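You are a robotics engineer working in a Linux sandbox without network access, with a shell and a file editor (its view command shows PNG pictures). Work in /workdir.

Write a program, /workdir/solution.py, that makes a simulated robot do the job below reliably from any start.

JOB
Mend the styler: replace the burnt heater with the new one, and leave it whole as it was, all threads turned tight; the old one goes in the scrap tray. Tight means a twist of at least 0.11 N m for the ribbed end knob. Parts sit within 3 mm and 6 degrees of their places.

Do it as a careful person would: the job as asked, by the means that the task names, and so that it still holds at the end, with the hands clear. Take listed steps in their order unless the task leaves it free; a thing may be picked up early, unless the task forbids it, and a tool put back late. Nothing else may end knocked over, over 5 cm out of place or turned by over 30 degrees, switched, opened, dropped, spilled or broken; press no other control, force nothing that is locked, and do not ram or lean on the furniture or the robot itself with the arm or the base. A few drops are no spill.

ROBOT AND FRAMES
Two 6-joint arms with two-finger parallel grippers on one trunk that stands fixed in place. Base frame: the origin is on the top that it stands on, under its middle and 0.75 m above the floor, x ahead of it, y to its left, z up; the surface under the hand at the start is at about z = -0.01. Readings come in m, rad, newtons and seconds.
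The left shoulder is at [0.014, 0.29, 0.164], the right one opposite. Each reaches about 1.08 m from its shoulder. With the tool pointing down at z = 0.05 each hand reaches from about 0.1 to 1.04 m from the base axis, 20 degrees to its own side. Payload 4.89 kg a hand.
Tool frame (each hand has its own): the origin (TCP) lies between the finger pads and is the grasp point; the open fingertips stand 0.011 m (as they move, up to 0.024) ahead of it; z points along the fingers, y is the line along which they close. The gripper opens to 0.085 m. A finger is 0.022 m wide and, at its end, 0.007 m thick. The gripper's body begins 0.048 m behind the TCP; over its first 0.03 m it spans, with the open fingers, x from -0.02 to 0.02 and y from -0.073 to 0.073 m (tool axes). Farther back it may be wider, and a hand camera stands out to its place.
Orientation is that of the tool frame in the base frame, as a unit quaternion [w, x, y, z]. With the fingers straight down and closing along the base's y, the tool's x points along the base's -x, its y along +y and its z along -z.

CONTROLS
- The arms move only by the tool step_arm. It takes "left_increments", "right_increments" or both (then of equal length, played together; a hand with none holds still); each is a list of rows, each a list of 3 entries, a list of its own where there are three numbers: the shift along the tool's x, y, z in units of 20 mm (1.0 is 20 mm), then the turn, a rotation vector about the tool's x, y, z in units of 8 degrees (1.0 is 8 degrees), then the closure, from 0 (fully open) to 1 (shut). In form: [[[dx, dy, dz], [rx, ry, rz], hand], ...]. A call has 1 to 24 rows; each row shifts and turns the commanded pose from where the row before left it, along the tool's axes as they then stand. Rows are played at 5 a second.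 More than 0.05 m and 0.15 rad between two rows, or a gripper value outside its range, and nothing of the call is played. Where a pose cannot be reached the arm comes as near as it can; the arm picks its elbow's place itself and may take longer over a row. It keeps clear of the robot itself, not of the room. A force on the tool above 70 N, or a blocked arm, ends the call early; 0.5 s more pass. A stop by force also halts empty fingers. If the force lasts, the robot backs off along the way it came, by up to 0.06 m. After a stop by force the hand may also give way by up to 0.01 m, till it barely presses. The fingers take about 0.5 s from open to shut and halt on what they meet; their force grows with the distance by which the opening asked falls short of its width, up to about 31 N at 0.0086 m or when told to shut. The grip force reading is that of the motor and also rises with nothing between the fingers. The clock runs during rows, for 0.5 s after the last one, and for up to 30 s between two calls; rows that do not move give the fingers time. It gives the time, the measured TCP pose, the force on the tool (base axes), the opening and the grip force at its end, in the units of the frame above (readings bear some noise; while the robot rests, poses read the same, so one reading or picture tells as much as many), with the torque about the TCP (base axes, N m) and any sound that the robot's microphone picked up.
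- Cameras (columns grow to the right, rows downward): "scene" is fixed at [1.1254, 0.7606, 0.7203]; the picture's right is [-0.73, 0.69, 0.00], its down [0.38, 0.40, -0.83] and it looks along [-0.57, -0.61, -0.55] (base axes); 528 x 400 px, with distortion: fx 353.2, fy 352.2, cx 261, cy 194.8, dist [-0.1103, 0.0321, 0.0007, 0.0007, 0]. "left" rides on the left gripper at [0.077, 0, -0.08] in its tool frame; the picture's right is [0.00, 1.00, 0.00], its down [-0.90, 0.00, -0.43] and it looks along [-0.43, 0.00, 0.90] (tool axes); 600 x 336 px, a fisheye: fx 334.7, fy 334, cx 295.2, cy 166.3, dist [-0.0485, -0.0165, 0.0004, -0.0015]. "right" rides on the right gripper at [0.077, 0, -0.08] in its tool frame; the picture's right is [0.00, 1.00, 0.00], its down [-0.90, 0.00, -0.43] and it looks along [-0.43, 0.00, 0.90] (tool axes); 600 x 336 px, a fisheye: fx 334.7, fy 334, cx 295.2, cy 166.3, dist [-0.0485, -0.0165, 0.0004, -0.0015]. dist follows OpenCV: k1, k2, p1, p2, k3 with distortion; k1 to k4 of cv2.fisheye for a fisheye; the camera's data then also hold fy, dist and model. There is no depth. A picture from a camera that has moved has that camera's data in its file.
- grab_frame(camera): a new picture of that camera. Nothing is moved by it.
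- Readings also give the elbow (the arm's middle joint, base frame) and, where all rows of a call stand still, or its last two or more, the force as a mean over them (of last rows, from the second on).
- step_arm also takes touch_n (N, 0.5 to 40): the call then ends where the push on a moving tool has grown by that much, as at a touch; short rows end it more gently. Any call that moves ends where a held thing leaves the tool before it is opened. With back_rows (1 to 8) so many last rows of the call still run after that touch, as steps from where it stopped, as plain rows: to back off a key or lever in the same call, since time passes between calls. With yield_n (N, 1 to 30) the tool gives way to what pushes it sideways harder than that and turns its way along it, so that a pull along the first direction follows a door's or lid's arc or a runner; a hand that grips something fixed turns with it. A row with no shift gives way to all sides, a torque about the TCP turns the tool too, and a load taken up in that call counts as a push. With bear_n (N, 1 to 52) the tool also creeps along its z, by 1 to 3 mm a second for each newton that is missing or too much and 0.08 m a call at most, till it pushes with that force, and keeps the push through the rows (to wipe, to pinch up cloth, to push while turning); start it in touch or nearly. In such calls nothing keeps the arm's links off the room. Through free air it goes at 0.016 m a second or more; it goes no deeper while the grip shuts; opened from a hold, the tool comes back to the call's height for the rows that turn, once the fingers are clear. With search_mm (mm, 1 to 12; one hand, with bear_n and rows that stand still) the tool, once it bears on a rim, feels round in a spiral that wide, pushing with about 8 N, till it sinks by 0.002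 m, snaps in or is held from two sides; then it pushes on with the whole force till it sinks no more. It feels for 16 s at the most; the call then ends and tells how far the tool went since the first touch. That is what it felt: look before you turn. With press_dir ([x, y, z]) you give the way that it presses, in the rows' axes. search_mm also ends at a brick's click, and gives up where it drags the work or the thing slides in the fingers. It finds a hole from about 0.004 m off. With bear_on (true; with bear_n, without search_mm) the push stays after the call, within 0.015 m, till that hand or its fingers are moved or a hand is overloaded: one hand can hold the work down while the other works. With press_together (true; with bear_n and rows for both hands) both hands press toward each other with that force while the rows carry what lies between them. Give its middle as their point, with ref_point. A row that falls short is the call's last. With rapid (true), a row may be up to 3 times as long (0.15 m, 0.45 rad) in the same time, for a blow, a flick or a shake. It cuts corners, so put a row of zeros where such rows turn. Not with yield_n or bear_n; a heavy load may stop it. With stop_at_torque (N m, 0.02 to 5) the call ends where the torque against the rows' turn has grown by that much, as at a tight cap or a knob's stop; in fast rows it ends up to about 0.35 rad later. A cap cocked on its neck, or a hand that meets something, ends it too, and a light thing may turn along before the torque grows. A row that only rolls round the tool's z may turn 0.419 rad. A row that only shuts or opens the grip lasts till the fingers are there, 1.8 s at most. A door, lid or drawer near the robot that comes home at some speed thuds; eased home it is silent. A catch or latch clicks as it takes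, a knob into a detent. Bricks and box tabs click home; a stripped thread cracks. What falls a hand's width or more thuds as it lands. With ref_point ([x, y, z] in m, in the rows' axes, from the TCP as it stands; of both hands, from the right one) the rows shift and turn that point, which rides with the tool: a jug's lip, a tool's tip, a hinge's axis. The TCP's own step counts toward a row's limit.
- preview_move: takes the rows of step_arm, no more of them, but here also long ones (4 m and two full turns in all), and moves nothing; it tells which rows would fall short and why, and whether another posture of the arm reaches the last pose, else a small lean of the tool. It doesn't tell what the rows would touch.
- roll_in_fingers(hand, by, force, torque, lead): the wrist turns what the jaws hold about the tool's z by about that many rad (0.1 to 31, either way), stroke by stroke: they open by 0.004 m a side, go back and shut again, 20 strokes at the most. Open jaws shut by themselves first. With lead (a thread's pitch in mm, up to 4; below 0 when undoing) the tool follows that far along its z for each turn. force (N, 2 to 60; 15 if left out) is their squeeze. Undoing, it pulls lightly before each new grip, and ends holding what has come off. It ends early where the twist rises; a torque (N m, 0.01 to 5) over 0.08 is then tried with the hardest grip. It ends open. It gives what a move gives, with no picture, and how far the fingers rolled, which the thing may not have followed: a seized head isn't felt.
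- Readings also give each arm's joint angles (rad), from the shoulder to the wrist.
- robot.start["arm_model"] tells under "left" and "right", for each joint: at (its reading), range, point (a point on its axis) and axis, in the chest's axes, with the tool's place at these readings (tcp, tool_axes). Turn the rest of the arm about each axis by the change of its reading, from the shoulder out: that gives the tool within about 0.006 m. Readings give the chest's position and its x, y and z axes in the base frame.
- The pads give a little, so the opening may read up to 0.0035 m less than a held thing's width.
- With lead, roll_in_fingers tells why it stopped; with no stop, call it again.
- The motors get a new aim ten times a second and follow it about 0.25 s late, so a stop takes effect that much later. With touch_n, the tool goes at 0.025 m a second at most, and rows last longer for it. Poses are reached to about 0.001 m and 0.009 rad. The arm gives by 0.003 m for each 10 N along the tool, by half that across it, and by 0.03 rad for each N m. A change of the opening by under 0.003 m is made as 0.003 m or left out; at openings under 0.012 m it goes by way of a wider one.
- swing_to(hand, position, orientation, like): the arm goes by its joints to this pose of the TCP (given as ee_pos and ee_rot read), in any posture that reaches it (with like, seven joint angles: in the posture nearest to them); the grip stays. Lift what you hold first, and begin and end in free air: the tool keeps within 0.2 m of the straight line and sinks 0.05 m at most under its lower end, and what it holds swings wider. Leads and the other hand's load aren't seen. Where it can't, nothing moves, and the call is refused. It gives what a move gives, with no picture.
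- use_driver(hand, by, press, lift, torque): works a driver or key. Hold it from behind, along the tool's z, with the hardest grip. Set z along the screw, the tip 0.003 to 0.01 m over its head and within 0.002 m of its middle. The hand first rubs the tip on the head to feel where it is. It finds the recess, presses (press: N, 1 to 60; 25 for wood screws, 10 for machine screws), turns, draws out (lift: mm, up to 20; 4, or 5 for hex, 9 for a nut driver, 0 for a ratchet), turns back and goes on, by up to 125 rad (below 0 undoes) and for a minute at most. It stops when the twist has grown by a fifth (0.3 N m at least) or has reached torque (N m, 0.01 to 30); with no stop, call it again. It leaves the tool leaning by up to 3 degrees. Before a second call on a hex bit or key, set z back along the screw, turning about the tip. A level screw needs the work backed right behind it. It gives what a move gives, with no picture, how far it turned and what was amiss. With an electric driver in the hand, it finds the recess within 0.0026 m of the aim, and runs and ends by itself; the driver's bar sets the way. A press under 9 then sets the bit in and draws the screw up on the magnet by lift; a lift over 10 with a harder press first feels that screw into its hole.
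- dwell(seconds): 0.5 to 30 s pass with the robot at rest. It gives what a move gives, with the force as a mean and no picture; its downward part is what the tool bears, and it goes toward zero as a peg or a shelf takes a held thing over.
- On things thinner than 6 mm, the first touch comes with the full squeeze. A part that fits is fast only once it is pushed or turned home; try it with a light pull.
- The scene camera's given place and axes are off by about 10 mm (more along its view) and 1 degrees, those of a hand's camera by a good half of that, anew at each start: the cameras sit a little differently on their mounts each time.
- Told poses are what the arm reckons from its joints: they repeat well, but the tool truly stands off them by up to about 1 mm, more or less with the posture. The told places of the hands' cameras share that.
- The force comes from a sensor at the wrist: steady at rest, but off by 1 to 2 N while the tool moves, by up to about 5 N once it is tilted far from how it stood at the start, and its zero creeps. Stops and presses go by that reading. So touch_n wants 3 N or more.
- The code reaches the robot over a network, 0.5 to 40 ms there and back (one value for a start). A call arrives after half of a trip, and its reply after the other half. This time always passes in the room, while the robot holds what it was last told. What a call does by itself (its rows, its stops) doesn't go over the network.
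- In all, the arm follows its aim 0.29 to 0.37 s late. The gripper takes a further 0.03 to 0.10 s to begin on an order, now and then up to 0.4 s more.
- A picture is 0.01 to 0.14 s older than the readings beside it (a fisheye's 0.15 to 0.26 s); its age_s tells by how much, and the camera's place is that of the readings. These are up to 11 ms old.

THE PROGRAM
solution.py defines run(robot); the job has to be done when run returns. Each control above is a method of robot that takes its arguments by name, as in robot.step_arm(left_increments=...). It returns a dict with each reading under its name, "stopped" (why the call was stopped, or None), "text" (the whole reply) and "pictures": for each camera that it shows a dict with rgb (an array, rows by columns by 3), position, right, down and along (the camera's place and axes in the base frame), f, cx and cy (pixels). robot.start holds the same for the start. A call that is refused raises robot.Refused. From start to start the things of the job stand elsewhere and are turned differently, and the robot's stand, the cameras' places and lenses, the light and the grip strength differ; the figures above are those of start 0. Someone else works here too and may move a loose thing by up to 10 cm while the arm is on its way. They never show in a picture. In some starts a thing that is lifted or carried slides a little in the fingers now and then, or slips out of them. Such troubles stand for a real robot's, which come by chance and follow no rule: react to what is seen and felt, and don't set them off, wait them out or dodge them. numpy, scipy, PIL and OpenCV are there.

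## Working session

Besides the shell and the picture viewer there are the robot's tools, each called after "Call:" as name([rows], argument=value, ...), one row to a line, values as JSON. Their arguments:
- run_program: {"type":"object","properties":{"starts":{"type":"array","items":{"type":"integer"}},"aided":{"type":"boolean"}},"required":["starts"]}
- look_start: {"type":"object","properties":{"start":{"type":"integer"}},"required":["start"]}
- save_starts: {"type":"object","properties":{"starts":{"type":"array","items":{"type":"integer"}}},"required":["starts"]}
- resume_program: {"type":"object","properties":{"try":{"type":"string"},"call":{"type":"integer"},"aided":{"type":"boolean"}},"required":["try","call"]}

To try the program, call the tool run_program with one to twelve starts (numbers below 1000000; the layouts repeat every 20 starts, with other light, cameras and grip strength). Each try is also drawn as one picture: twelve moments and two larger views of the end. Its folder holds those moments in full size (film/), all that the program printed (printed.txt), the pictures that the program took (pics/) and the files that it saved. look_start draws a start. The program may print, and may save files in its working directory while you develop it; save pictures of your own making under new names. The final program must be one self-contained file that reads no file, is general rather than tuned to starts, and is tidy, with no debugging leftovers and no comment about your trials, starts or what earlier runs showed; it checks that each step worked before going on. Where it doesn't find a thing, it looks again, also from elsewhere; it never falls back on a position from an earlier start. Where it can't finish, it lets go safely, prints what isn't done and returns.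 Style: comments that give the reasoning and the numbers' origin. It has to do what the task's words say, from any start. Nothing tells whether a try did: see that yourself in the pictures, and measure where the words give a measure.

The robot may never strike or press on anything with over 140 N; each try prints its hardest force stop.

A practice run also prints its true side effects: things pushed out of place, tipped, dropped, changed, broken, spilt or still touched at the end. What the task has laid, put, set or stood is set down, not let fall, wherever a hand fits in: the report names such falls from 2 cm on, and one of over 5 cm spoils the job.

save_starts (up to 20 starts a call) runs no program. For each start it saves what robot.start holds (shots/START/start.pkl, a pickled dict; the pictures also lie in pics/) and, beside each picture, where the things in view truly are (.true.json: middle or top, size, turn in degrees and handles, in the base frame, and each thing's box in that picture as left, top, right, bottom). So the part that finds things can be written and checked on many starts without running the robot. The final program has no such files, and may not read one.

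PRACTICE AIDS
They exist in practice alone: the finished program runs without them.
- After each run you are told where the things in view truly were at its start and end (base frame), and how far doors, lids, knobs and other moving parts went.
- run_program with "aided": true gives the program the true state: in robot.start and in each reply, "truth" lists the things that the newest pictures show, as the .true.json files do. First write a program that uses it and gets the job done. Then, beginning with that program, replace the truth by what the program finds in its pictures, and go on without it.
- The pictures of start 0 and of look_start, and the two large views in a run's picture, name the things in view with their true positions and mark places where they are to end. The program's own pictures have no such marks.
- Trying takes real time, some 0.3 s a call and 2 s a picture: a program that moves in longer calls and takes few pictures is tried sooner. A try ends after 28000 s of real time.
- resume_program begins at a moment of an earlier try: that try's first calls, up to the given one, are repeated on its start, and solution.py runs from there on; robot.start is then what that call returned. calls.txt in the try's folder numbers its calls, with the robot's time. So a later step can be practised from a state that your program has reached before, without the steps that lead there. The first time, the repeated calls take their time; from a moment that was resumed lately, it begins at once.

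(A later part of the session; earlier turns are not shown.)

```bash
cd /workdir && sed -n 1,420p solution.py
```

```text
"""Mends a hair styler: swaps its burnt heater for the new one and lays the old one in the scrap tray.

The styler stands upright in a stand. A rod rises from its handle, and on the rod sit the heater,
the heat shield over that, the bristle barrel over both, and the end knob that screws on its tip.
One arm takes these off in turn, sets them down on the mat and puts them back round the new heater.

All places come from the hand camera, by fitting the parts' outlines to its pictures. Every step is
checked by the grip's width, the force or a picture. A part that has slipped or has been moved is
sought again, stood up if need be, and the step is repeated.
"""

import itertools

import cv2
import numpy as np
from scipy.optimize import least_squares
from scipy.spatial.transform import Rotation

UP = np.array([0.0, 0.0, 1.0])


class Trouble(Exception):
    """Something did not go as planned."""


class Mishap(Trouble):
    """A trouble after which the step can be tried again: a slip, a miss, an unforeseen touch."""


# ---------------------------------------------------------------------------------------------
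# Geometry
# ---------------------------------------------------------------------------------------------

def dot(a, b):
    return np.sum(a * b, axis=-1, keepdims=True)


def unit(v):
    return v / np.maximum(np.linalg.norm(v, axis=-1, keepdims=True), 1e-12)


def turn(vector):
    return Rotation.from_rotvec(vector).as_matrix()


def heading(angle):
    """The level unit vector with this bearing."""
    return np.stack([np.cos(angle), np.sin(angle), np.zeros_like(angle)], -1)


def bearing(vector):
    return np.arctan2(vector[..., 1], vector[..., 0])


def wrapped(angle, near=0.0):
    """The angle, give or take full turns, that lies nearest to `near`."""
    return (angle - near + np.pi) % (2 * np.pi) - np.pi + near


def at_height(point, z):
    return np.array([point[0], point[1], z])


def apart(a, b):
    """The level distance of points."""
    return np.hypot(a[..., 0] - b[..., 0], a[..., 1] - b[..., 1])


def grid(*values):
    """All combinations of the values, one in a row."""
    return np.array(list(itertools.product(*values)), float)


def stands(axis):
    return abs(axis[2]) > 0.8


def cylinder_corners(centre, axis, radius, length):
    u = unit(np.cross(axis, [0.36, 0.48, 0.8] if abs(axis[2]) < 0.5 else [1, 0, 0]))
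    phi, end = grid(np.arange(16) * np.pi / 8, (-0.5, 0.5)).T[..., None]
    return centre + end * length * axis + radius * (np.cos(phi) * u + np.sin(phi) * np.cross(axis, u))


# A pose of the tool is six numbers: the TCP, the tilt from straight down as a level rotation
# vector, and the yaw. The yaw is not wrapped, so it also tells how the wrist is wound up.

def posed(position, yaw=0.0, lean=0.0):
    """The hand camera looks towards the bearing `yaw`. With a positive `lean` the fingers point
    that way too and the camera hangs low; a negative one lifts it."""
    x, y, z, yaw, lean = np.broadcast_arrays(*np.moveaxis(position, -1, 0), yaw, lean)
    return np.stack([x, y, z, lean * np.sin(yaw), -lean * np.cos(yaw), yaw], -1)


def tool_axes(pose):
    return turn(pose[..., 3:] * [1, 1, 0]) @ turn(pose[..., 3:] * UP) @ np.diag([-1.0, 1.0, -1.0])


def placing(local, target, yaw, lean=0.0):
    """The pose that brings the point `local` of the tool frame to `target`."""
    pose = posed(target, yaw, lean)
    pose[..., :3] -= (tool_axes(pose) @ local[..., None])[..., 0]
    return pose


def raised(pose, height):
    return pose + np.array([0, 0, height, 0, 0, 0])


def between(poses, stride, twist):
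    """Poses along straight legs through these, at most `stride` (m) and `twist` (rad) apart."""
    legs = []
    for a, b in zip(poses, poses[1:]):
        way = b - a
        count = max(np.linalg.norm(way[:3]) / stride, (np.linalg.norm(way[3:5]) + abs(way[5])) / twist, 1)
        legs.append(np.linspace(a, b, int(np.ceil(count)) + 1)[1:])
    return np.concatenate(legs)


# ---------------------------------------------------------------------------------------------
# The styler. Sizes are those of the product and its fixtures, in m.
# ---------------------------------------------------------------------------------------------

class Part:
    """A turned part of the styler; its axis runs from its foot to its top."""

    def __init__(self, name, colour, radius, length, bores, seat, depth, chamfer=0.0, bristles=0.0):
        self.name, self.colour, self.radius, self.length = name, colour, radius, length
        self.bores = bores                  # the radii of the holes in its foot and its top
        self.girth = radius + bristles      # how high its axis is when it lies
        self.seat = seat                    # the height of its foot over the mat, when it is mounted
        self.depth = depth                  # how far down from its top the fingertips reach to hold it
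        self.opening = 2 * self.girth + 0.022
        # Each rim: its height over the middle, its radius, and the normals (outward, upward) of
        # the two faces that meet in it.
        side, slope, top, foot, end = (1, 0), (0.75, 0.66), (0, 1), (0, -1), length / 2
        self.rims = [(-end, radius, foot, side), (end - chamfer, radius, side, slope if chamfer else top)]
        self.rims += [(end, radius - 0.85 * chamfer, slope, top)] if chamfer else []
        self.rims += [(face[1] * end, bore, face, face) for bore, face in zip(bores, (foot, top)) if bore]


# The barrel is held by its plain top band, above the bristles; the knob just short of its foot.
KNOB = Part("end knob", "red", 0.0129, 0.022, (0.0035, 0), 0.171, 0.020, chamfer=0.0036)
BARREL = Part("bristle barrel", "dark", 0.0172, 0.070, (0.0145, 0.0037), 0.101, 0.014, bristles=0.0048)
SHIELD = Part("heat shield", "pale", 0.0130, 0.060, (0.0115, 0.0037), 0.101, 0.026)
OLD_HEATER = Part("burnt heater", "dark", 0.0088, 0.052, (0.0035, 0.0035), 0.101, 0.024)
NEW_HEATER = Part("new heater", "pale", 0.0088, 0.052, (0.0035, 0.0035), 0.101, 0.028)

ROD_TIP = 0.184             # over the mat, like the other heights
STYLER_TOP = KNOB.seat + KNOB.length
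PITCH, THREAD_TURNS = 0.001, 6
STAND = np.array([0.047, 0.047, 0.045])     # half its sides, and its height
TRAY = np.array([0.060, 0.050, 0.025])
TRAY_FLOOR = 0.004
MAT_THICKNESS = 0.012
TABLE_Z = -0.01             # as given for the surface under the hand


# ---------------------------------------------------------------------------------------------
# Vision
# ---------------------------------------------------------------------------------------------

class View:
    """One picture of a hand's fisheye camera, with the camera's told place and a correction of
    its mount (shift and rotation vector, both in the camera's own axes)."""

    def __init__(self, picture, mount):
        self.told_eye = np.array(picture["position"], float)
        self.told_axes = np.column_stack([picture[k] for k in ("right", "down", "along")])
        self.focal = np.array([picture["f"], picture["fy"]])
        self.middle = np.array([picture["cx"], picture["cy"]])
        self.dist = np.array(picture["dist"], float)
        self.remount(mount)
        rgb = cv2.GaussianBlur(picture["rgb"].astype(np.float32), (0, 0), 0.7)
        self.size = np.array(rgb.shape[1::-1])
        self.uncovered = np.ones(rgb.shape[:2], bool)
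        # Colours go by the logarithms of red over green, of blue over green and of green, each
        # against the mat's in this picture, which takes out the light and the camera's cast. Then
        # wood reads (0.58, -0.1), the tray (0.65, -0.9), the knob (1.5, 0.3) or in glare (0.7, 0.2),
        # and the other parts (0.4, 0.17), with a third value of 0.1 and up if pale, -0.2 and down if dark.
        r, g, b = np.moveaxis(np.log(rgb + 8), -1, 0)
        tones = np.dstack([r - g, b - g, g])
        mat = tones[(r - g < -0.2) & (b - g < -0.05)]
        mat = np.median(mat, axis=0) if len(mat) > 2000 else np.array([-0.4, -0.2, np.median(g) - 0.3])
        redness, blueness, brightness = np.moveaxis(tones - mat, -1, 0)
        green, red = redness < 0.19, (redness > 0.62) & (blueness > 0.02)
        ground = green | (blueness < 0.02)
        self.colours = {
            "ground": ground,
            "things": ~ground,
            "green": green,
            "yellow": ground & ~green & (blueness < -0.5),
            "red": red,
            "pale": ~ground & ~red & (brightness > -0.1),
            "dark": ~ground & ~red & (brightness < -0.1)}
        rgb *= 100 / np.exp(mat[2])
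        self.slopes = dx, dy = [cv2.Sobel(rgb, -1, *order, scale=0.125) for order in ((1, 0), (0, 1))]
        self.tensor = cv2.GaussianBlur(np.dstack([dot(dx, dx), dot(dx, dy), dot(dy, dy)]), (0, 0), 1.0)

    def remount(self, mount):
        self.eye = self.told_eye + self.told_axes @ mount[:3]
        self.axes = self.told_axes @ turn(mount[3:])

    def bend(self, angle):
        return angle * (1 + sum(k * angle ** (2 * i + 2) for i, k in enumerate(self.dist)))

    def pixel(self, points):
        local = (points - self.eye) @ self.axes
        off = np.maximum(np.hypot(local[..., 0], local[..., 1]), 1e-9)
        # The lens polynomial folds back beyond the picture's corners (1.2 rad), so it is cut there.
        angle = np.arctan2(off, local[..., 2])
        reach = self.bend(np.minimum(angle, 1.3)) + np.maximum(angle - 1.3, 0)
        return local[..., :2] * (reach / off)[..., None] * self.focal + self.middle

    def on_level(self, pixels, z):
        """Where the rays of these pixels meet the level z."""
        flat = (np.asarray(pixels, float) - self.middle) / self.focal
        reach = np.linalg.norm(flat, axis=-1, keepdims=True)
        angles = np.linspace(0, 1.3, 400)
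        angle = np.interp(reach, self.bend(angles), angles)
        rays = np.concatenate([unit(flat) * np.sin(angle), np.cos(angle)], -1) @ self.axes.T
        return self.eye + rays * (z - self.eye[2]) / np.minimum(rays[..., 2:], -1e-3)

    def silhouette(self, points):
        """The mask of where the hull of these points shows."""
        mask = np.zeros(self.size[::-1], np.uint8)
        return cv2.fillConvexPoly(mask, cv2.convexHull(self.pixel(points).round().astype(np.int32)), 1) > 0

    def cover(self, points):
        """Leaves the hull of these points out of all judgements."""
        self.uncovered &= ~self.silhouette(points)

    def shows(self, pixels):
        inside = np.all((pixels > 3) & (pixels < self.size - 4), axis=-1)
        return inside & (self.sample(self.uncovered, pixels) > 0.5)

    def share(self, colour, points):
        """The share of these points that show in a colour, of those that show at all."""
        pixels = self.pixel(points)
        shown = self.shows(pixels)
        return (self.sample(self.colours[colour], pixels) * shown).sum(-1) / np.maximum(shown.sum(-1), 1)

    def sample(self, image, pixels):
        """Bilinear values of an image of the picture's size at these pixels."""
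        inside = np.clip(pixels, 0, self.size - 1.001)
        col, row = np.moveaxis(inside.astype(int), -1, 0)
        a, b = np.moveaxis(inside % 1, -1, 0)
        if image.ndim == 3:
            a, b = a[..., None], b[..., None]
        return ((image[row, col] * (1 - a) + image[row, col + 1] * a) * (1 - b)
                + (image[row + 1, col] * (1 - a) + image[row + 1, col + 1] * a) * b)


def blobs(mask, least):
    """The pixels of each patch of a mask that has at least so many, the largest first."""
    count, labels, stats, _ = cv2.connectedComponentsWithStats(mask.astype(np.uint8))
    areas = stats[:, cv2.CC_STAT_AREA]
    return [np.argwhere(labels == k)[:, ::-1] for k in np.argsort(-areas) if k and areas[k] >= least]


def rectangle(views, colour, z):
    """The smallest rectangle on the level z round the largest patch of a colour in each view: its
    middle, its axes (the long side first, pointing away from the robot) and its half sides."""
    points = []
    for view in views:
        mask = cv2.morphologyEx(view.colours[colour].astype(np.uint8), cv2.MORPH_OPEN, np.ones((5, 5)))
        points += [view.on_level(patch[::7], z)[:, :2] for patch in blobs(mask, 400)[:1]]
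    if not points:
        return None
    middle, sides, angle = cv2.minAreaRect(np.concatenate(points).astype(np.float32))
    angle = np.radians(angle + 90 * (sides[1] > sides[0]))
    return at_height(middle, z), turn(wrapped(2 * angle) / 2 * UP), np.sort(sides)[::-1] / 2


def outline(part, centre, axis, eye):
    """Points on the edges of a turned part, for any number of poses at once: its rims, its bore and
    the two lines where its side turns away. Gives the points, the edges' directions there, and
    which of them can be seen from the eye."""
    centre, axis = np.broadcast_arrays(centre[..., None, :], axis[..., None, :])
    above = dot(eye - centre, axis)
    outward = eye - centre - above * axis
    away = np.linalg.norm(outward, axis=-1, keepdims=True)
    u = unit(outward)
    v = np.cross(axis, u)
    phi = np.linspace(0, 2 * np.pi, 36, endpoint=False)[:, None]
    spoke, along = np.cos(phi) * u + np.sin(phi) * v, np.cos(phi) * v - np.sin(phi) * u
    pieces = []
    for z, radius, *faces in part.rims:
        a, b = [(nr * (away * np.cos(phi) - radius) + nz * (above - z))[..., 0] > 0 for nr, nz in faces]
        step = 1 if radius > part.radius / 2 else 2
        ring = (centre + z * axis + radius * spoke, along)
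        pieces.append([x[..., ::step, :] for x in ring] + [(a | b)[..., ::step]])
    cos = np.minimum(part.radius / away, 1.0)
    heights = np.linspace(-0.42, 0.35, 9)[:, None] * part.length
    for sign in (1, -1):
        line = centre + heights * axis + part.radius * (cos * u + sign * np.sqrt(1 - cos ** 2) * v)
        seen = np.broadcast_to(cos[..., 0] < 0.8, line.shape[:-1])
        pieces.append([line, np.broadcast_to(axis, line.shape), seen])
    return [np.concatenate([p[k] for p in pieces], axis=-2 if k < 2 else -1) for k in range(3)]


def drawn(view, part, centre, axis):
    """The outline in the picture: pixels, normals, and which of them can be seen."""
    points, along, facing = outline(part, centre, axis, view.eye)
    pixels = view.pixel(points)
    tangent = unit(view.pixel(points + 1e-4 * along) - pixels)
    return pixels, np.stack([tangent[..., 1], -tangent[..., 0]], -1), facing & view.shows(pixels)


def likeness(view, part, centre, axis):
    """How well edges of the right direction run along the outline: 1 at best, and about 0 both on
    plain ground and in clutter."""
    pixels, normals, seen = drawn(view, part, centre, axis)
    xx, xy, yy = np.moveaxis(view.sample(view.tensor, pixels), -1, 0)
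    x, y = np.moveaxis(normals, -1, 0)
    along = ((xx - yy) * (x * x - y * y) + 4 * xy * x * y) / (xx + yy + 4.0 ** 2)
    return np.sum(along * seen, -1) / np.maximum(seen.sum(-1), 60)


def filling(view, part, centre, axis):
    """How much of the outline, drawn a tenth too small, lies on the part's colour. This is less
    sharp than the edges are, so it leads a coarse search to the right place."""
    return view.share(part.colour, 0.9 * outline(part, centre, axis, view.eye)[0] + 0.1 * centre[..., None, :])


def colour_fit(view, part, centre, axis):
    """The share of a part's upper face that shows its colour, where two thirds count as all, for
    the windows and bristles. The sides are left out: those of the shield mirror the mat."""
    if stands(axis):
        radii = np.maximum(part.radius * np.array([0.55, 0.82]), part.bores[int(axis[2] > 0)] + 0.0007)
        phi, radius = grid(np.arange(18) * np.pi / 9, radii).T
        face = part.length / 2 * UP + radius[:, None] * heading(phi)
    else:
        along, across = grid(np.linspace(-0.4, 0.4, 12), (-0.4, 0, 0.4)).T[..., None]
        face = along * part.length * axis + part.radius * (across * np.cross(axis, UP) + 0.8 * UP)
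    return min(1.5 * view.share(part.colour, centre + face), 1.0)


def match(view, part, centre, axis):
    """How sure it is that a loose part shows here: by its edges, its colour and the ground round it."""
    inner, outer = (view.silhouette(cylinder_corners(centre, axis, part.girth + more, part.length + 2 * more))
                    for more in (0.003, 0.008))
    around = view.colours["ground"][outer & ~inner & view.uncovered]
    free = min(1.3 * around.sum() / max(len(around), 1), 1.0)
    return likeness(view, part, centre, axis) * colour_fit(view, part, centre, axis) * free


def find_edges(view, pixels, normals, reach):
    """Seeks the steepest change of colour within `reach` pixels along each normal. Gives the
    edge's offset and a weight from 0 (no edge) to 1."""
    offsets = np.arange(-reach - 0.5, reach + 0.6, 0.5)
    places = pixels[:, None] + offsets[:, None] * normals[:, None]
    slope = sum(view.sample(view.slopes[k], places) * normals[:, None, k:k + 1] for k in (0, 1))
    steep = np.linalg.norm(slope, axis=-1)
    peaks = (steep[:, 1:-1] >= steep[:, :-2]) & (steep[:, 1:-1] > steep[:, 2:])
    best = 1 + np.argmax(peaks * steep[:, 1:-1] * np.exp(-0.5 * (offsets[1:-1] / reach) ** 2), axis=1)
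    before, top, after = (steep[np.arange(len(best)), best + k] for k in (-1, 0, 1))
    shift = 0.25 * (after - before) / np.maximum(2 * top - before - after, 1e-6)
    # Grain alone gives slopes of 1 to 2 grey levels a pixel; a clear edge gives 6 and more.
    weight = peaks.any(axis=1) * top ** 2 / (top ** 2 + 4.0 ** 2)
    return offsets[best] + np.clip(shift, -0.25, 0.25), weight


def fit_outline(views, part, pose, guess, spread, reaches=(6, 4, 3, 2, 2)):
    """Moves a part's outline on to the edges in the views. `pose(x, view)` gives the part's middle
    and axis for the unknowns x, which are held to `guess` with the standard deviations `spread`.
    Gives x."""
    guess, spread = np.array(guess, float), np.array(spread, float)
    x = guess.copy()
    for reach in reaches:
        marks = []
        for view in views:
            pixels, normals, seen = drawn(view, part, *pose(x, view))
            offset, weight = find_edges(view, pixels, normals, reach)
            marks.append((view, seen, pixels + offset[:, None] * normals, normals, weight))

        def gaps(x):
            return np.concatenate([
                dot(view.pixel(outline(part, *pose(x, view), view.eye)[0]) - edge, normals)[seen, 0]
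                for view, seen, edge, normals, _ in marks])

        weight = np.concatenate([w[seen] for _, seen, _, _, w in marks])
        if len(weight) < 20:
            break
        gap = gaps(x)
        slope = np.column_stack([(gaps(x + step) - gap) / 1e-3 for step in np.diag(spread) * 1e-3])
        move = np.zeros(len(x))
        for _ in range(8):      # reweighted least squares, so that edges of other things count little
            trust = weight / (1 + ((gap + slope @ move) / (0.25 * reach)) ** 2)
            move = -np.linalg.solve(slope.T @ (trust[:, None] * slope) + np.eye(len(x)),
                                    slope.T @ (trust * gap) + (x - guess) / spread)
        x = x + move * spread
    return x


def refined(views, part, centre, axis, spread, reach=4):
    """The part's middle and axis that fit the views best. The spread (shift, then turn, in base
    axes) says how far they may stray."""
    def pose(x, _=None):
        return centre + x[:3], turn(x[3:]) @ axis

    return pose(fit_outline(views, part, pose, np.zeros(6), spread, reaches=(reach, 4, 3, 2, 2)))


def settled(views, part, centre, axis):
    """Refines the pose of a part at rest, whose height and tilt are given by what it rests on."""
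    turns = [0.001, 0.001, 0.001] if stands(axis) else [0.01, 0.01, 0.1]
    return refined(views, part, centre, axis, [0.003, 0.003, 0.0003] + turns, reach=7)


def along_axis(view, part, centre, axis, low, high):
    """Finds a part that can only have slid along its axis, by `low` to `high`: in the fingers, or
    on the rod. Gives its middle, its axis, and how well edges and colour agree with that."""
    centres = centre + np.arange(low, high, 0.0007)[:, None] * axis
    centre = centres[np.argmax(likeness(view, part, centres, axis))]
    centre, axis = refined([view], part, centre, axis, [0.0005, 0.0005, 0.002, 0.01, 0.01, 0.01])
    return centre, axis, likeness(view, part, centre, axis) * colour_fit(view, part, centre, axis)


def grain(view, points, ways):
    """How steeply the picture changes at these points along these ways, in grey levels a pixel."""
```

```bash
cd /workdir && sed -n 420,900p solution.py
```

```text
    """How steeply the picture changes at these points along these ways, in grey levels a pixel."""
    pixels = view.pixel(points)
    x, y = unit(view.pixel(points + 1e-4 * ways) - pixels).T
    xx, xy, yy = view.sample(view.tensor, pixels).T
    return np.sqrt(np.mean(xx * x * x + 2 * xy * x * y + yy * y * y))


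def runs_to_top(view, part, centre, axis):
    """Whether the axis runs from the part's foot to its top. The view has to show an end of the
    knob or the shield, and the side of the other parts."""
    outward = unit(view.eye - centre - dot(view.eye - centre, axis) * axis)
    aside = np.cross(axis, outward)
    if part is KNOB:        # the chamfer at its top and the bore in its foot are part of its outline
        forward, backward = (likeness(view, part, *settled([view], part, centre, way)) for way in (axis, -axis))
        return forward > backward
    if part is SHIELD:      # its open foot looks dark; its cap mirrors the light, or the ground when it lies
        shown = np.sign(dot(view.eye - centre, axis))
        phi = np.arange(24)[:, None] * np.pi / 12
        spokes = np.cos(phi) * outward + np.sin(phi) * aside
        face = centre + shown * part.length / 2 * axis + 0.6 * part.radius * spokes
        return (view.share("pale" if stands(axis) else "ground", face) > 0.5) == (shown[0] > 0)
    # The coil and the bristles leave a plain band at the top.
    phi, height = grid(np.linspace(-0.8, 0.8, 9), np.linspace(0.28, 0.4, 7)).T[..., None]
    side = centre + part.radius * (np.cos(phi) * outward + np.sin(phi) * aside)
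    top, foot = (grain(view, side + end * height * part.length * axis, axis) for end in (1, -1))
    return top < foot


# ---------------------------------------------------------------------------------------------
# The arm
# ---------------------------------------------------------------------------------------------

FULL_OPENING = 0.085
CAMERA, SIGHT = np.array([0.077, 0.0, -0.08]), unit(np.array([-0.43, 0.0, 0.9]))
WRIST_RANGE = 2.85          # of the last joint's 3.05 rad to either side


def fingertip(opening):
    """How far the fingertips stand ahead of the TCP: they swing on an arc, 24 mm to 11 mm."""
    return 0.024 - 9.5 * (opening / 2 - 0.006) ** 2


def finger(opening, side):
    """Corners of one finger in the tool frame, as two convex pieces: its pad and its links."""
    tip, inner = fingertip(opening), opening / 2
    pad = grid((-0.0115, 0.0115), (inner, inner + 0.008), (tip, tip - 0.04))
    links = np.r_[grid((-0.0115, 0.0115), (inner + 0.004, inner + 0.014), [tip - 0.016]),
                  grid((-0.02, 0.02), (inner + 0.002, inner + 0.036), [tip - 0.046]),
                  grid((-0.02, 0.02), (0.01, 0.073), [-0.06])]
    return pad * [1, side, 1], links * [1, side, 1]


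def hand_balls(opening):
    """The hand as balls in the tool frame (x, y, z, radius): fingers, body, flange and camera."""
    corners = np.concatenate([piece for side in (1, -1) for piece in finger(opening, side)])
    return np.r_[np.c_[corners, np.zeros(len(corners))],
                 grid([0], (-0.05, -0.025, 0, 0.025, 0.05), [-0.07], [0.025]),
                 grid([0], [0], (-0.11, -0.15, -0.19), [0.045]),
                 [[0.083, 0, -0.093, 0.027], [0.05, 0, -0.11, 0.025], [-0.04, 0, -0.13, 0.03]]]


class Arm:
    """One arm. It is steered by increments, so the pose that it was last told is kept here."""

    def __init__(self, robot, side):
        self.robot, self.side, self.reply = robot, side, robot.start
        self.mirror = 1 if side == "right" else -1      # the left arm is the right one's mirror image
        self.base = np.array(robot.start["arm_model"][side]["point"][0]) + robot.start["chest position"]
        self.parked = posed(np.array([0.38, -0.38 * self.mirror, 0.42]))    # clear of the other arm
        self.mount = np.zeros(6)    # the correction of its camera's mount, once that is measured
        self.opening = FULL_OPENING
        self.held_width = None
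        self.aim = self.pose()

    def read(self, name):
        return np.array(self.reply[f"{self.side}_{name}"])

    def pose(self):
        """The measured pose."""
        w, x, y, z = self.read("ee_rot")
        axes = Rotation.from_quat([x, y, z, w]).as_matrix()
        tilt = unit(np.cross(axes[:, 2], UP)) * np.arccos(np.clip(-axes[2, 2], -1, 1))
        joints = self.read("joint angles")
        yaw = wrapped(bearing(-turn(-tilt) @ axes[:, 0]), self.mirror * (joints[0] - joints[-1]))
        return np.r_[self.read("ee_pos"), tilt[:2], yaw]

    def neutral_yaw(self, point):
        """The arm's bearing with the wrist over this point, which is also the yaw at which the last
        joint is in the middle of its range. The wrist rides 0.134 m beside the arm."""
        return bearing(point - self.base) - self.mirror * np.arcsin(0.134 / np.maximum(apart(point, self.base), 0.2))

    def links(self, poses):
        """Whether the arm reaches these poses, elbow up, and balls (x, y, z, radius) that cover its
        wrist and forearm there. The lengths are those of robot.start["arm_model"]."""
        upper, fore = 0.425, 0.392
        axes = tool_axes(poses)
        wrist = poses[:, :3] - 0.242 * axes[..., 2]
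        swing = self.neutral_yaw(wrist)
        across = heading(swing + np.pi / 2)
        outward = unit(np.cross(axes[..., 2], across))
        knuckle = wrist - 0.1 * outward
        end = knuckle - 0.127 * self.mirror * across
        span = np.linalg.norm(end - self.base, axis=-1, keepdims=True)
        way = (end - self.base) / span
        foot = (span ** 2 + upper ** 2 - fore ** 2) / (2 * span)
        elbow = self.base + foot * way + np.sqrt(np.maximum(upper ** 2 - foot ** 2, 0)) * np.cross(way, across)
        roll = wrapped(np.arctan2(dot(outward, axes[..., 1]), -dot(outward, axes[..., 0]))[:, 0], swing - poses[:, 5])
        reached = (span[:, 0] < upper + fore - 0.008) & (span[:, 0] > 0.2) & (abs(roll) < WRIST_RANGE + 0.05)
        centres = [wrist - 0.02 * axes[..., 2], (wrist + knuckle) / 2, knuckle - 0.01 * outward, (knuckle + end) / 2,
                   end - 0.02 * self.mirror * across] + [end + k * (elbow - end) for k in np.arange(1, 6) / 8]
        return reached, np.stack([np.c_[c, np.full(len(c), 0.046)] for c in centres], 1)

    def play(self, rows, goal, **options):
        """Plays rows of (shift, turn) that end at the pose `goal`. Tells whether they were stopped,
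        which is a mishap unless the options ask for it."""
        closure = float(np.clip(1 - self.opening / FULL_OPENING, 0, 1))
        rows = [[(shift / 0.02).tolist(), (twist / np.radians(8)).tolist(), closure] for shift, twist in rows]
        for first in range(0, len(rows), 24):
            self.reply = self.robot.step_arm(**{f"{self.side}_increments": rows[first:first + 24]}, **options)
            stopped = self.reply["stopped"]
            if stopped:
                break
        # The joints stick by some 0.6 mm and 0.006 rad; a larger miss means that the aim has shifted.
        pose = self.pose()
        slack = np.repeat([0.0006, 0.006], 3) * (not stopped and "bear_n" not in options)
        self.aim = pose + np.clip(goal - pose, -slack, slack)
        if self.held_width and self.read("width") < self.held_width - 0.004:
            raise Mishap("the part has left the fingers")
        if not options and (stopped or np.linalg.norm((goal - pose)[:3]) > 0.006):
            raise Mishap(stopped or "the arm fell short")
        return bool(stopped)

    def move(self, *poses, stride=0.04, **options):
        path = np.r_[[self.aim], between([self.aim, *poses], stride, 0.14)]
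        axes = tool_axes(path)
        rows = [(axes[k].T @ (path[k + 1] - path[k])[:3], Rotation.from_matrix(axes[k].T @ axes[k + 1]).as_rotvec())
                for k in range(len(path) - 1)]
        return self.play(rows, path[-1], **options)

    def feel(self, pose):
        """Moves until the first light touch, and tells whether there was one."""
        return self.move(pose, stride=0.005, touch_n=3.5)

    def roll(self, angle, advance=0.0, step=0.41, **options):
        """Turns the upright tool clockwise, seen from above, and sinks by `advance` meanwhile."""
        count = int(np.ceil(abs(angle) / step)) or 1
        goal = self.aim - [0, 0, advance, 0, 0, angle]
        return self.play([(advance / count * UP, angle / count * UP)] * count, goal, **options)

    def rest(self, count=1, **options):
        self.play([(np.zeros(3), np.zeros(3))] * count, self.aim, **options)

    def weight(self):
        """The downward force on the resting tool."""
        self.rest(3)
        return -self.read("mean force")[2]

    def open(self, opening):
        self.opening, self.held_width = opening, None
        self.rest()

    def grip(self, part):
        """Shuts on a part with the full force, which takes 8.6 mm less than its width."""
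        self.open(2 * part.radius - 0.012)
        width = float(self.read("width"))
        if width < min(2 * part.radius, part.length) - 0.0035:
            raise Mishap(f"the fingers did not meet the {part.name}")
        self.held_width = min(width, 2 * part.radius)

    def look(self):
        """A picture from the resting hand, with the fingers masked."""
        self.reply = self.robot.dwell(seconds=0.5)      # pictures are up to 0.26 s old
        view = View(self.robot.grab_frame(camera=self.side)["pictures"][self.side], self.mount)
        pose = self.pose()
        for side in (1, -1):
            for piece in finger(float(self.read("width")), side):
                view.cover(pose[:3] + piece @ tool_axes(pose).T)
        return view


# ---------------------------------------------------------------------------------------------
# The bench, as far as the pictures have shown it
# ---------------------------------------------------------------------------------------------

def box_gap(beyond):
    """The distance to a box, from how far points lie beyond its faces; negative inside."""
    return np.linalg.norm(np.maximum(beyond, 0), axis=-1) + np.minimum(beyond.max(-1), 0)


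def cylinder_gap(points, centre, axis, radius, length):
    height = dot(points - centre, axis)
    outward = np.linalg.norm(points - centre - height * axis, axis=-1, keepdims=True)
    return box_gap(np.concatenate([outward - radius, abs(height) - length / 2], -1))


class Bench:
    """The green mat with the styler in its stand, the tray, the leaflet and the loose parts."""

    def __init__(self, views, styler):
        self.styler = styler        # where its axis meets the mat
        self.loose = {}             # for each loose part its middle and axis, as last seen
        self.middle, self.axes, self.half = rectangle(views, "green", styler[2])
        self.half += 0.003          # the blurred edge does not count as green
        self.find_tray(views)
        self.find_leaflet(views)

    def find_leaflet(self, views):
        """The leaflet is the large pale thing beside one long edge of the mat. Notes its side, where
        along the mat it begins, and how far across its foot is."""
        paper = [view.on_level(patch[::7], self.styler[2] - MAT_THICKNESS)
                 for view in views for patch in blobs(view.colours["pale"] & view.uncovered, 3000)]
        along, across, _ = ((np.concatenate(paper + [np.zeros((0, 3))]) - self.middle) @ self.axes).T
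        self.leaflets = []
        for side in (1, -1):
            off = side * across - self.half[1]
            beside = (off > 0) & (off < 0.2) & (along > -self.half[0] - 0.1) & (along < self.half[0])
            if np.sum(beside & (off < 0.09)) > 50:      # farther off, it could be the floor
                self.leaflets.append((side, along[beside].min() - 0.01, self.half[1] + off[beside].min() - 0.005))

    def find_tray(self, views):
        found = rectangle(views, "yellow", self.styler[2] + TRAY[2] / 2)
        if found is None:
            raise Trouble("the scrap tray is not to be seen")
        self.tray, self.tray_axes = at_height(found[0], self.styler[2]), found[1]

    def tray_floor(self):
        """Points all over the inside of the tray, as high as the axis of a heater that lies there."""
        steps = [np.linspace(-0.85, 0.85, 30) * half for half in TRAY[:2]]
        return self.tray + grid(*steps, [TRAY_FLOOR + OLD_HEATER.radius]) @ self.tray_axes.T

    def beyond_mat(self, points):
        return abs((points - self.middle) @ self.axes)[..., :2] - self.half

    def beyond_stand(self, points):
        return abs((points - self.styler) @ self.axes) - STAND

    def beyond_tray(self, points):
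        return abs((points - self.tray) @ self.tray_axes) - TRAY

    def ground(self, points, margin=0.0):
        """The height of the table or mat, or of the tray's floor, under these points."""
        return self.styler[2] + np.select(
            [self.beyond_tray(points)[..., :2].max(-1) < 0, self.beyond_mat(points).max(-1) < margin],
            [TRAY_FLOOR, 0.0], -MAT_THICKNESS)

    def support(self, points):
        """The height of what a part would rest on here."""
        on_stand = self.beyond_stand(points)[..., :2].max(-1) < 0
        return np.where(on_stand, self.styler[2] + STAND[2], self.ground(points))

    def leaflet_gap(self, points):
        """The leaflet is 0.26 m high and leans away from the mat by 25 degrees."""
        along, across, height = np.moveaxis((points - self.middle) @ self.axes, -1, 0)
        gaps = [box_gap(np.stack([(foot - side * across) * 0.91 + height * 0.41, height - 0.26, begin - along], -1))
                for side, begin, foot in self.leaflets]
        return np.min(gaps + [np.ones_like(along)], axis=0)

    def gap(self, points, without=None):
        """The distance of points to the nearest thing that stands on the bench."""
        tray = self.beyond_tray(points)
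        rim = np.stack([abs(tray[..., :2].max(-1) + 0.002) - 0.004, tray[..., 2]], -1)
        gaps = [box_gap(self.beyond_stand(points)), box_gap(rim), self.leaflet_gap(points),
                cylinder_gap(points, self.styler, UP, 0.024, 2 * STYLER_TOP)]
        gaps += [cylinder_gap(points, *self.loose[part], part.girth + 0.003, part.length)
                 for part in self.loose if part is not without]
        return np.min(gaps, axis=0)

    def resting(self, part, points, angle=None):
        """Middles and axes of a part that stands over these points, or lies along the bearing
        `angle`. A lying part may have one end up on the mat's edge."""
        level = self.support(points)
        if angle is None:
            return points * [1, 1, 0] + (level + part.length / 2)[..., None] * UP, UP + 0 * points
        ends = [points + side * heading(angle) * part.length / 2 for side in (1, -1)]
        ends = [end * [1, 1, 0] + (np.maximum(level, self.ground(end, -0.004)) + part.girth)[..., None] * UP
                for end in ends]
        return (ends[0] + ends[1]) / 2, unit(ends[0] - ends[1])

    def within_search(self, point):
        """Parts are sought on the mat and on the table round it, but not on the leaflet."""
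        return self.beyond_mat(point).max() < 0.1 and self.leaflet_gap(point) > 0.008

    def cover_all_but(self, view, part):
        """Leaves out of a view the known things that could be taken for this part."""
        view.cover(cylinder_corners(self.styler + 0.12 * UP, UP, 0.026, 0.15))
        if part is not KNOB:
            view.cover(self.styler + grid((-1, 1), (-1, 1), (0, 1)) * (STAND + 0.002) @ self.axes.T)
        for other, pose in self.loose.items():
            if other is not part:
                view.cover(cylinder_corners(*pose, other.girth + 0.002, other.length + 0.004))

    def sightings(self, view, part):
        """Where a loose part may be in a view, as (match, middle, axis), the likeliest first. Each
        patch of its colour is tried as the part standing and as the part lying."""
        self.cover_all_but(view, part)
        mask = (view.colours[part.colour] & view.uncovered).astype(np.uint8)
        for operation in (cv2.MORPH_CLOSE, cv2.MORPH_OPEN):
            mask = cv2.morphologyEx(mask, operation, np.ones((3, 3)))
        found = []
        for patch in sorted(blobs(mask, 20), key=lambda patch: np.linalg.norm(patch.mean(0) - view.middle)):
            below = view.on_level(patch.mean(0), self.styler[2] + 0.02)
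            side = 2 * part.radius * part.length * (view.focal[0] / np.linalg.norm(below - view.eye)) ** 2
            if 0.06 < len(patch) / side < 6 and self.within_search(below) and len(found) < 60:
                # A patch that is too large for the part may be two things that touch.
                order = np.argsort(patch @ np.linalg.eigh(np.cov(patch.T))[1][:, 1])
                thirds = np.array_split(patch[order], 3) if len(patch) > 1.5 * side else []
                for piece in [patch] + thirds:
                    found += self.fits(view, part, piece.mean(0))
        return sorted(found, key=lambda sighting: -sighting[0])

    def fits(self, view, part, pixel):
        """The best poses of a part, on either end and lying, that shows within 12 mm of a pixel."""
        level = self.support(view.on_level(pixel, self.styler[2] + part.girth))
        steps = np.linspace(-0.012, 0.012, 13)
        heights = level + part.length * np.array([0.5, 0.75, 1.0])
        standing = np.concatenate([view.on_level(pixel, z) + grid(steps, steps, [0]) for z in heights])
        lying = grid(steps[::2], steps[::2], [0], np.radians(np.arange(0, 360, 10)))
        lying[:, :3] += view.on_level(pixel, level + part.girth)
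        found = []
        middles, ups = self.resting(part, standing)
        for centres, axes in ((middles, ups), (middles, -ups), self.resting(part, lying[:, :3], lying[:, 3])):
            for best in np.argsort(-likeness(view, part, centres, axes) - filling(view, part, centres, axes))[:3]:
                pose = settled([view], part, centres[best], axes[best])
                # From above, a lying knob also passes fairly well for a standing one, but not the other way.
                found.append((match(view, part, *pose) * (0.85 if part is KNOB and stands(pose[1]) else 1), *pose))
        return found


# ---------------------------------------------------------------------------------------------
# Looking, fetching and setting down
# ---------------------------------------------------------------------------------------------

HOVER = 0.055       # over a grasp: the fingertips clear the part, and the camera has it in mid-picture
FOUND = 0.33        # from close by a part matches by 0.4 to 0.9, and other things by less than this
GLIMPSED = 0.22     # the same from afar, half hidden, or where nothing else could be
YAWS = np.linspace(-2.7, 2.7, 28)
LEANS = np.radians([-55, -45, -35, -25, -15, 0, 15, 25, 35])
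SKEWS = np.radians([0, 20, -20, 40, -40, 85])     # of the fingers to a lying part; the last is end to end
STEEPEST = np.radians(66)   # leaning further, the gripper's body comes down on the mat
# Where the right hand looks for a lost part: along and across the mat from its middle, and the yaw.
STATIONS = ((-0.3, 0, 0), (-0.1, -0.05, 0), (-0.1, 0, 2.8), (-0.08, -0.1, 1.2),
            (-0.4, 0, 0.3), (-0.1, 0.05, -1.5), (0, -0.1, 0.2))


def top_grasp(part, centre, yaw):
    """The pose that holds a standing part by its top."""
    return posed(centre + (part.length / 2 + fingertip(2 * part.radius) - part.depth) * UP, yaw)


def slant_in_hand(axis):
    """The slant of a held part, from its axis in the tool frame, while the hand is upright."""
    return np.arctan2(axis[0], -axis[2])


def lean_for(axis, slant):
    """The hand's lean that gives such a part this slant."""
    return wrapped(slant - slant_in_hand(axis))


def distinct(sightings):
    """The likeliest sighting at each place."""
    return [s for k, s in enumerate(sightings) if all(apart(s[1], t[1]) > 0.04 for t in sightings[:k])]


class Hand:
    """The working hand, with what it knows of the bench and of the part that it holds. The arm that
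    is nearer to the styler does the job; the far one only fetches what is out of its reach."""

    def __init__(self, robot):
        self.near, self.far = Arm(robot, "right"), Arm(robot, "left")
        self.arm = self.near
        self.bench = None
        self.part = None            # the part held, with its middle and axis in the tool frame
        self.centre = self.axis = None

    def use(self, arm):
        """Goes on with this arm, once the other is out of its way."""
        if arm is not self.arm:
            self.travel(self.arm.parked)
            self.arm = arm

    def hold(self, part, centre, axis):
        """Notes where the part sits in the fingers, which centre it and square it between them."""
        pose = self.arm.pose()
        axes = tool_axes(pose)
        self.part = part
        self.centre, self.axis = (centre - pose[:3]) @ axes * [1, 0, 1], unit(axis @ axes * [1, 0, 1])
        self.bench.loose.pop(part, None)

    def held(self):
        """The middle and axis of the part in the fingers, in the base frame."""
        pose = self.arm.pose()
        return pose[:3] + tool_axes(pose) @ self.centre, tool_axes(pose) @ self.axis

    def check_hold(self, view):
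        """Measures how far a part that is held by its top has slid down in the fingers."""
        centre, axis, score = along_axis(view, self.part, *self.held(), -0.022, 0.008)
        slid = np.linalg.norm(centre - self.held()[0]) > 0.0015
        if score > 0.3 and slid:
            self.hold(self.part, centre, axis)

    def let_go(self):
        self.arm.open(min(max(self.part.opening, self.arm.read("width") + 0.02), FULL_OPENING))
        self.part = None

    def clearance(self, poses, opening, without=None, more=np.zeros((0, 4))):
        """The least gap at each pose between the arm, with `more` balls in the tool frame, and the
        things on the bench; -1 where the pose is out of reach or touches the ground."""
        reached, links = self.arm.links(poses)
        local = np.r_[hand_balls(opening), more]
        points = np.concatenate([poses[:, None, :3] + local[:, :3] @ tool_axes(poses).mT, links[..., :3]], 1)
        radii = np.r_[local[:, 3], links[0, :, 3]]
        aloft = points[..., 2] - radii > self.bench.ground(points, radii + 0.003) + 0.0005
        return np.where(reached & aloft.all(1), (self.bench.gap(points, without) - radii).min(1), -1)

    def ranked(self, poses, costs, opening, without=None, hover=HOVER, **more):
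        """The indices of the poses that can be come at from above, the best first. Clearance counts
        up to 25 mm, and the costs are in the same unit."""
        gaps = self.clearance(poses, opening, without, **more)
        gaps[~self.arm.links(raised(poses, hover))[0]] = -1
        order = np.argsort(costs - np.minimum(gaps, 0.025))
        return order[gaps[order] > 0.0005]

    def via(self, pose, height):
        """The pose lifted to a height; where the arm is too short for that, it leans outwards."""
        outward = np.cross(unit(at_height(pose - np.r_[self.arm.base, 0, 0, 0], 0)), UP)
        poses = raised(pose, max(height - pose[2], 0)) + np.outer(np.arange(5) * 0.15, np.r_[0, 0, 0, outward])
        return poses[np.argmax(self.arm.links(poses)[0])]

    def travel(self, goal):
        """Goes up, across and down, as low as leaves 20 mm round the arm and what it carries."""
        load = np.zeros((0, 4))
        if self.part:
            stations = self.centre + np.linspace(-0.4, 0.4, 5)[:, None] * self.part.length * self.axis
            load = np.c_[stations, np.full(5, self.part.girth)]
        routes = []
        for height in (0.0, 0.12, 0.16, 0.2, 0.24, 0.27, 0.3, 0.34):
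            route = [self.arm.aim, self.via(self.arm.aim, height), self.via(goal, height), goal]
            gap = self.clearance(between(route[1:3], 0.01, 0.08), self.arm.opening, more=load).min()
            if gap > 0.005 and self.arm.links(between(route, 0.02, 0.1))[0][1:].all():
                routes.append((min(gap, 0.02), route))
        if not routes:
            raise Mishap("there is no free way for the arm")
        route = max(routes, key=lambda r: r[0])[1]
        self.arm.move(*[b for a, b in zip(route, route[1:]) if b is goal or not np.allclose(a, b)])

    def look_at(self, target, distance, yaws=None, lean=-0.2, without=None):
        """A picture of a point from a place with a free line of sight, at one of the given yaws."""
        neutral = self.arm.neutral_yaw(target)
        yaws = neutral + YAWS if yaws is None else wrapped(np.asarray(yaws), neutral)
        yaw, tilt = grid(yaws, lean + np.array([0, -0.2, 0.2, 0.4, 0.6])).T
        poses = placing(CAMERA + distance * SIGHT, target, yaw, tilt)
        sight = CAMERA + np.arange(0.04, distance - 0.04, 0.015)[:, None] * SIGHT
        costs = 0.002 * abs(yaw - self.arm.aim[5]) + 0.02 * abs(tilt - lean)
        order = self.ranked(poses, costs, self.arm.opening, without, 0, more=np.c_[sight, np.full(len(sight), 0.01)])
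        if not len(order):
            return None
        self.travel(poses[order[0]])
        return self.arm.look()

    def inspect(self, part, near, least):
        """Looks down at a place, and again at the part if it is elsewhere in that picture."""
        for _ in range(3):
            view = self.look_at(near, 0.2, without=part)
            sightings = self.bench.sightings(view, part) if view else []
            for score, centre, axis in sightings:
                if score > least and apart(centre, near) < 0.04:
                    self.bench.loose[part] = centre, axis
                    return True
            if not sightings or sightings[0][0] < GLIMPSED:
                break
            near = sightings[0][1]
        return False

    def locate(self, part, least=FOUND):
        """Seeks a loose part where it was last seen, then from stations all over the mat. Tells
        whether it was found, with at least this match."""
        bench = self.bench
        if part in bench.loose and self.inspect(part, bench.loose[part][0], least):
            return True
        bench.loose.pop(part, None)
```

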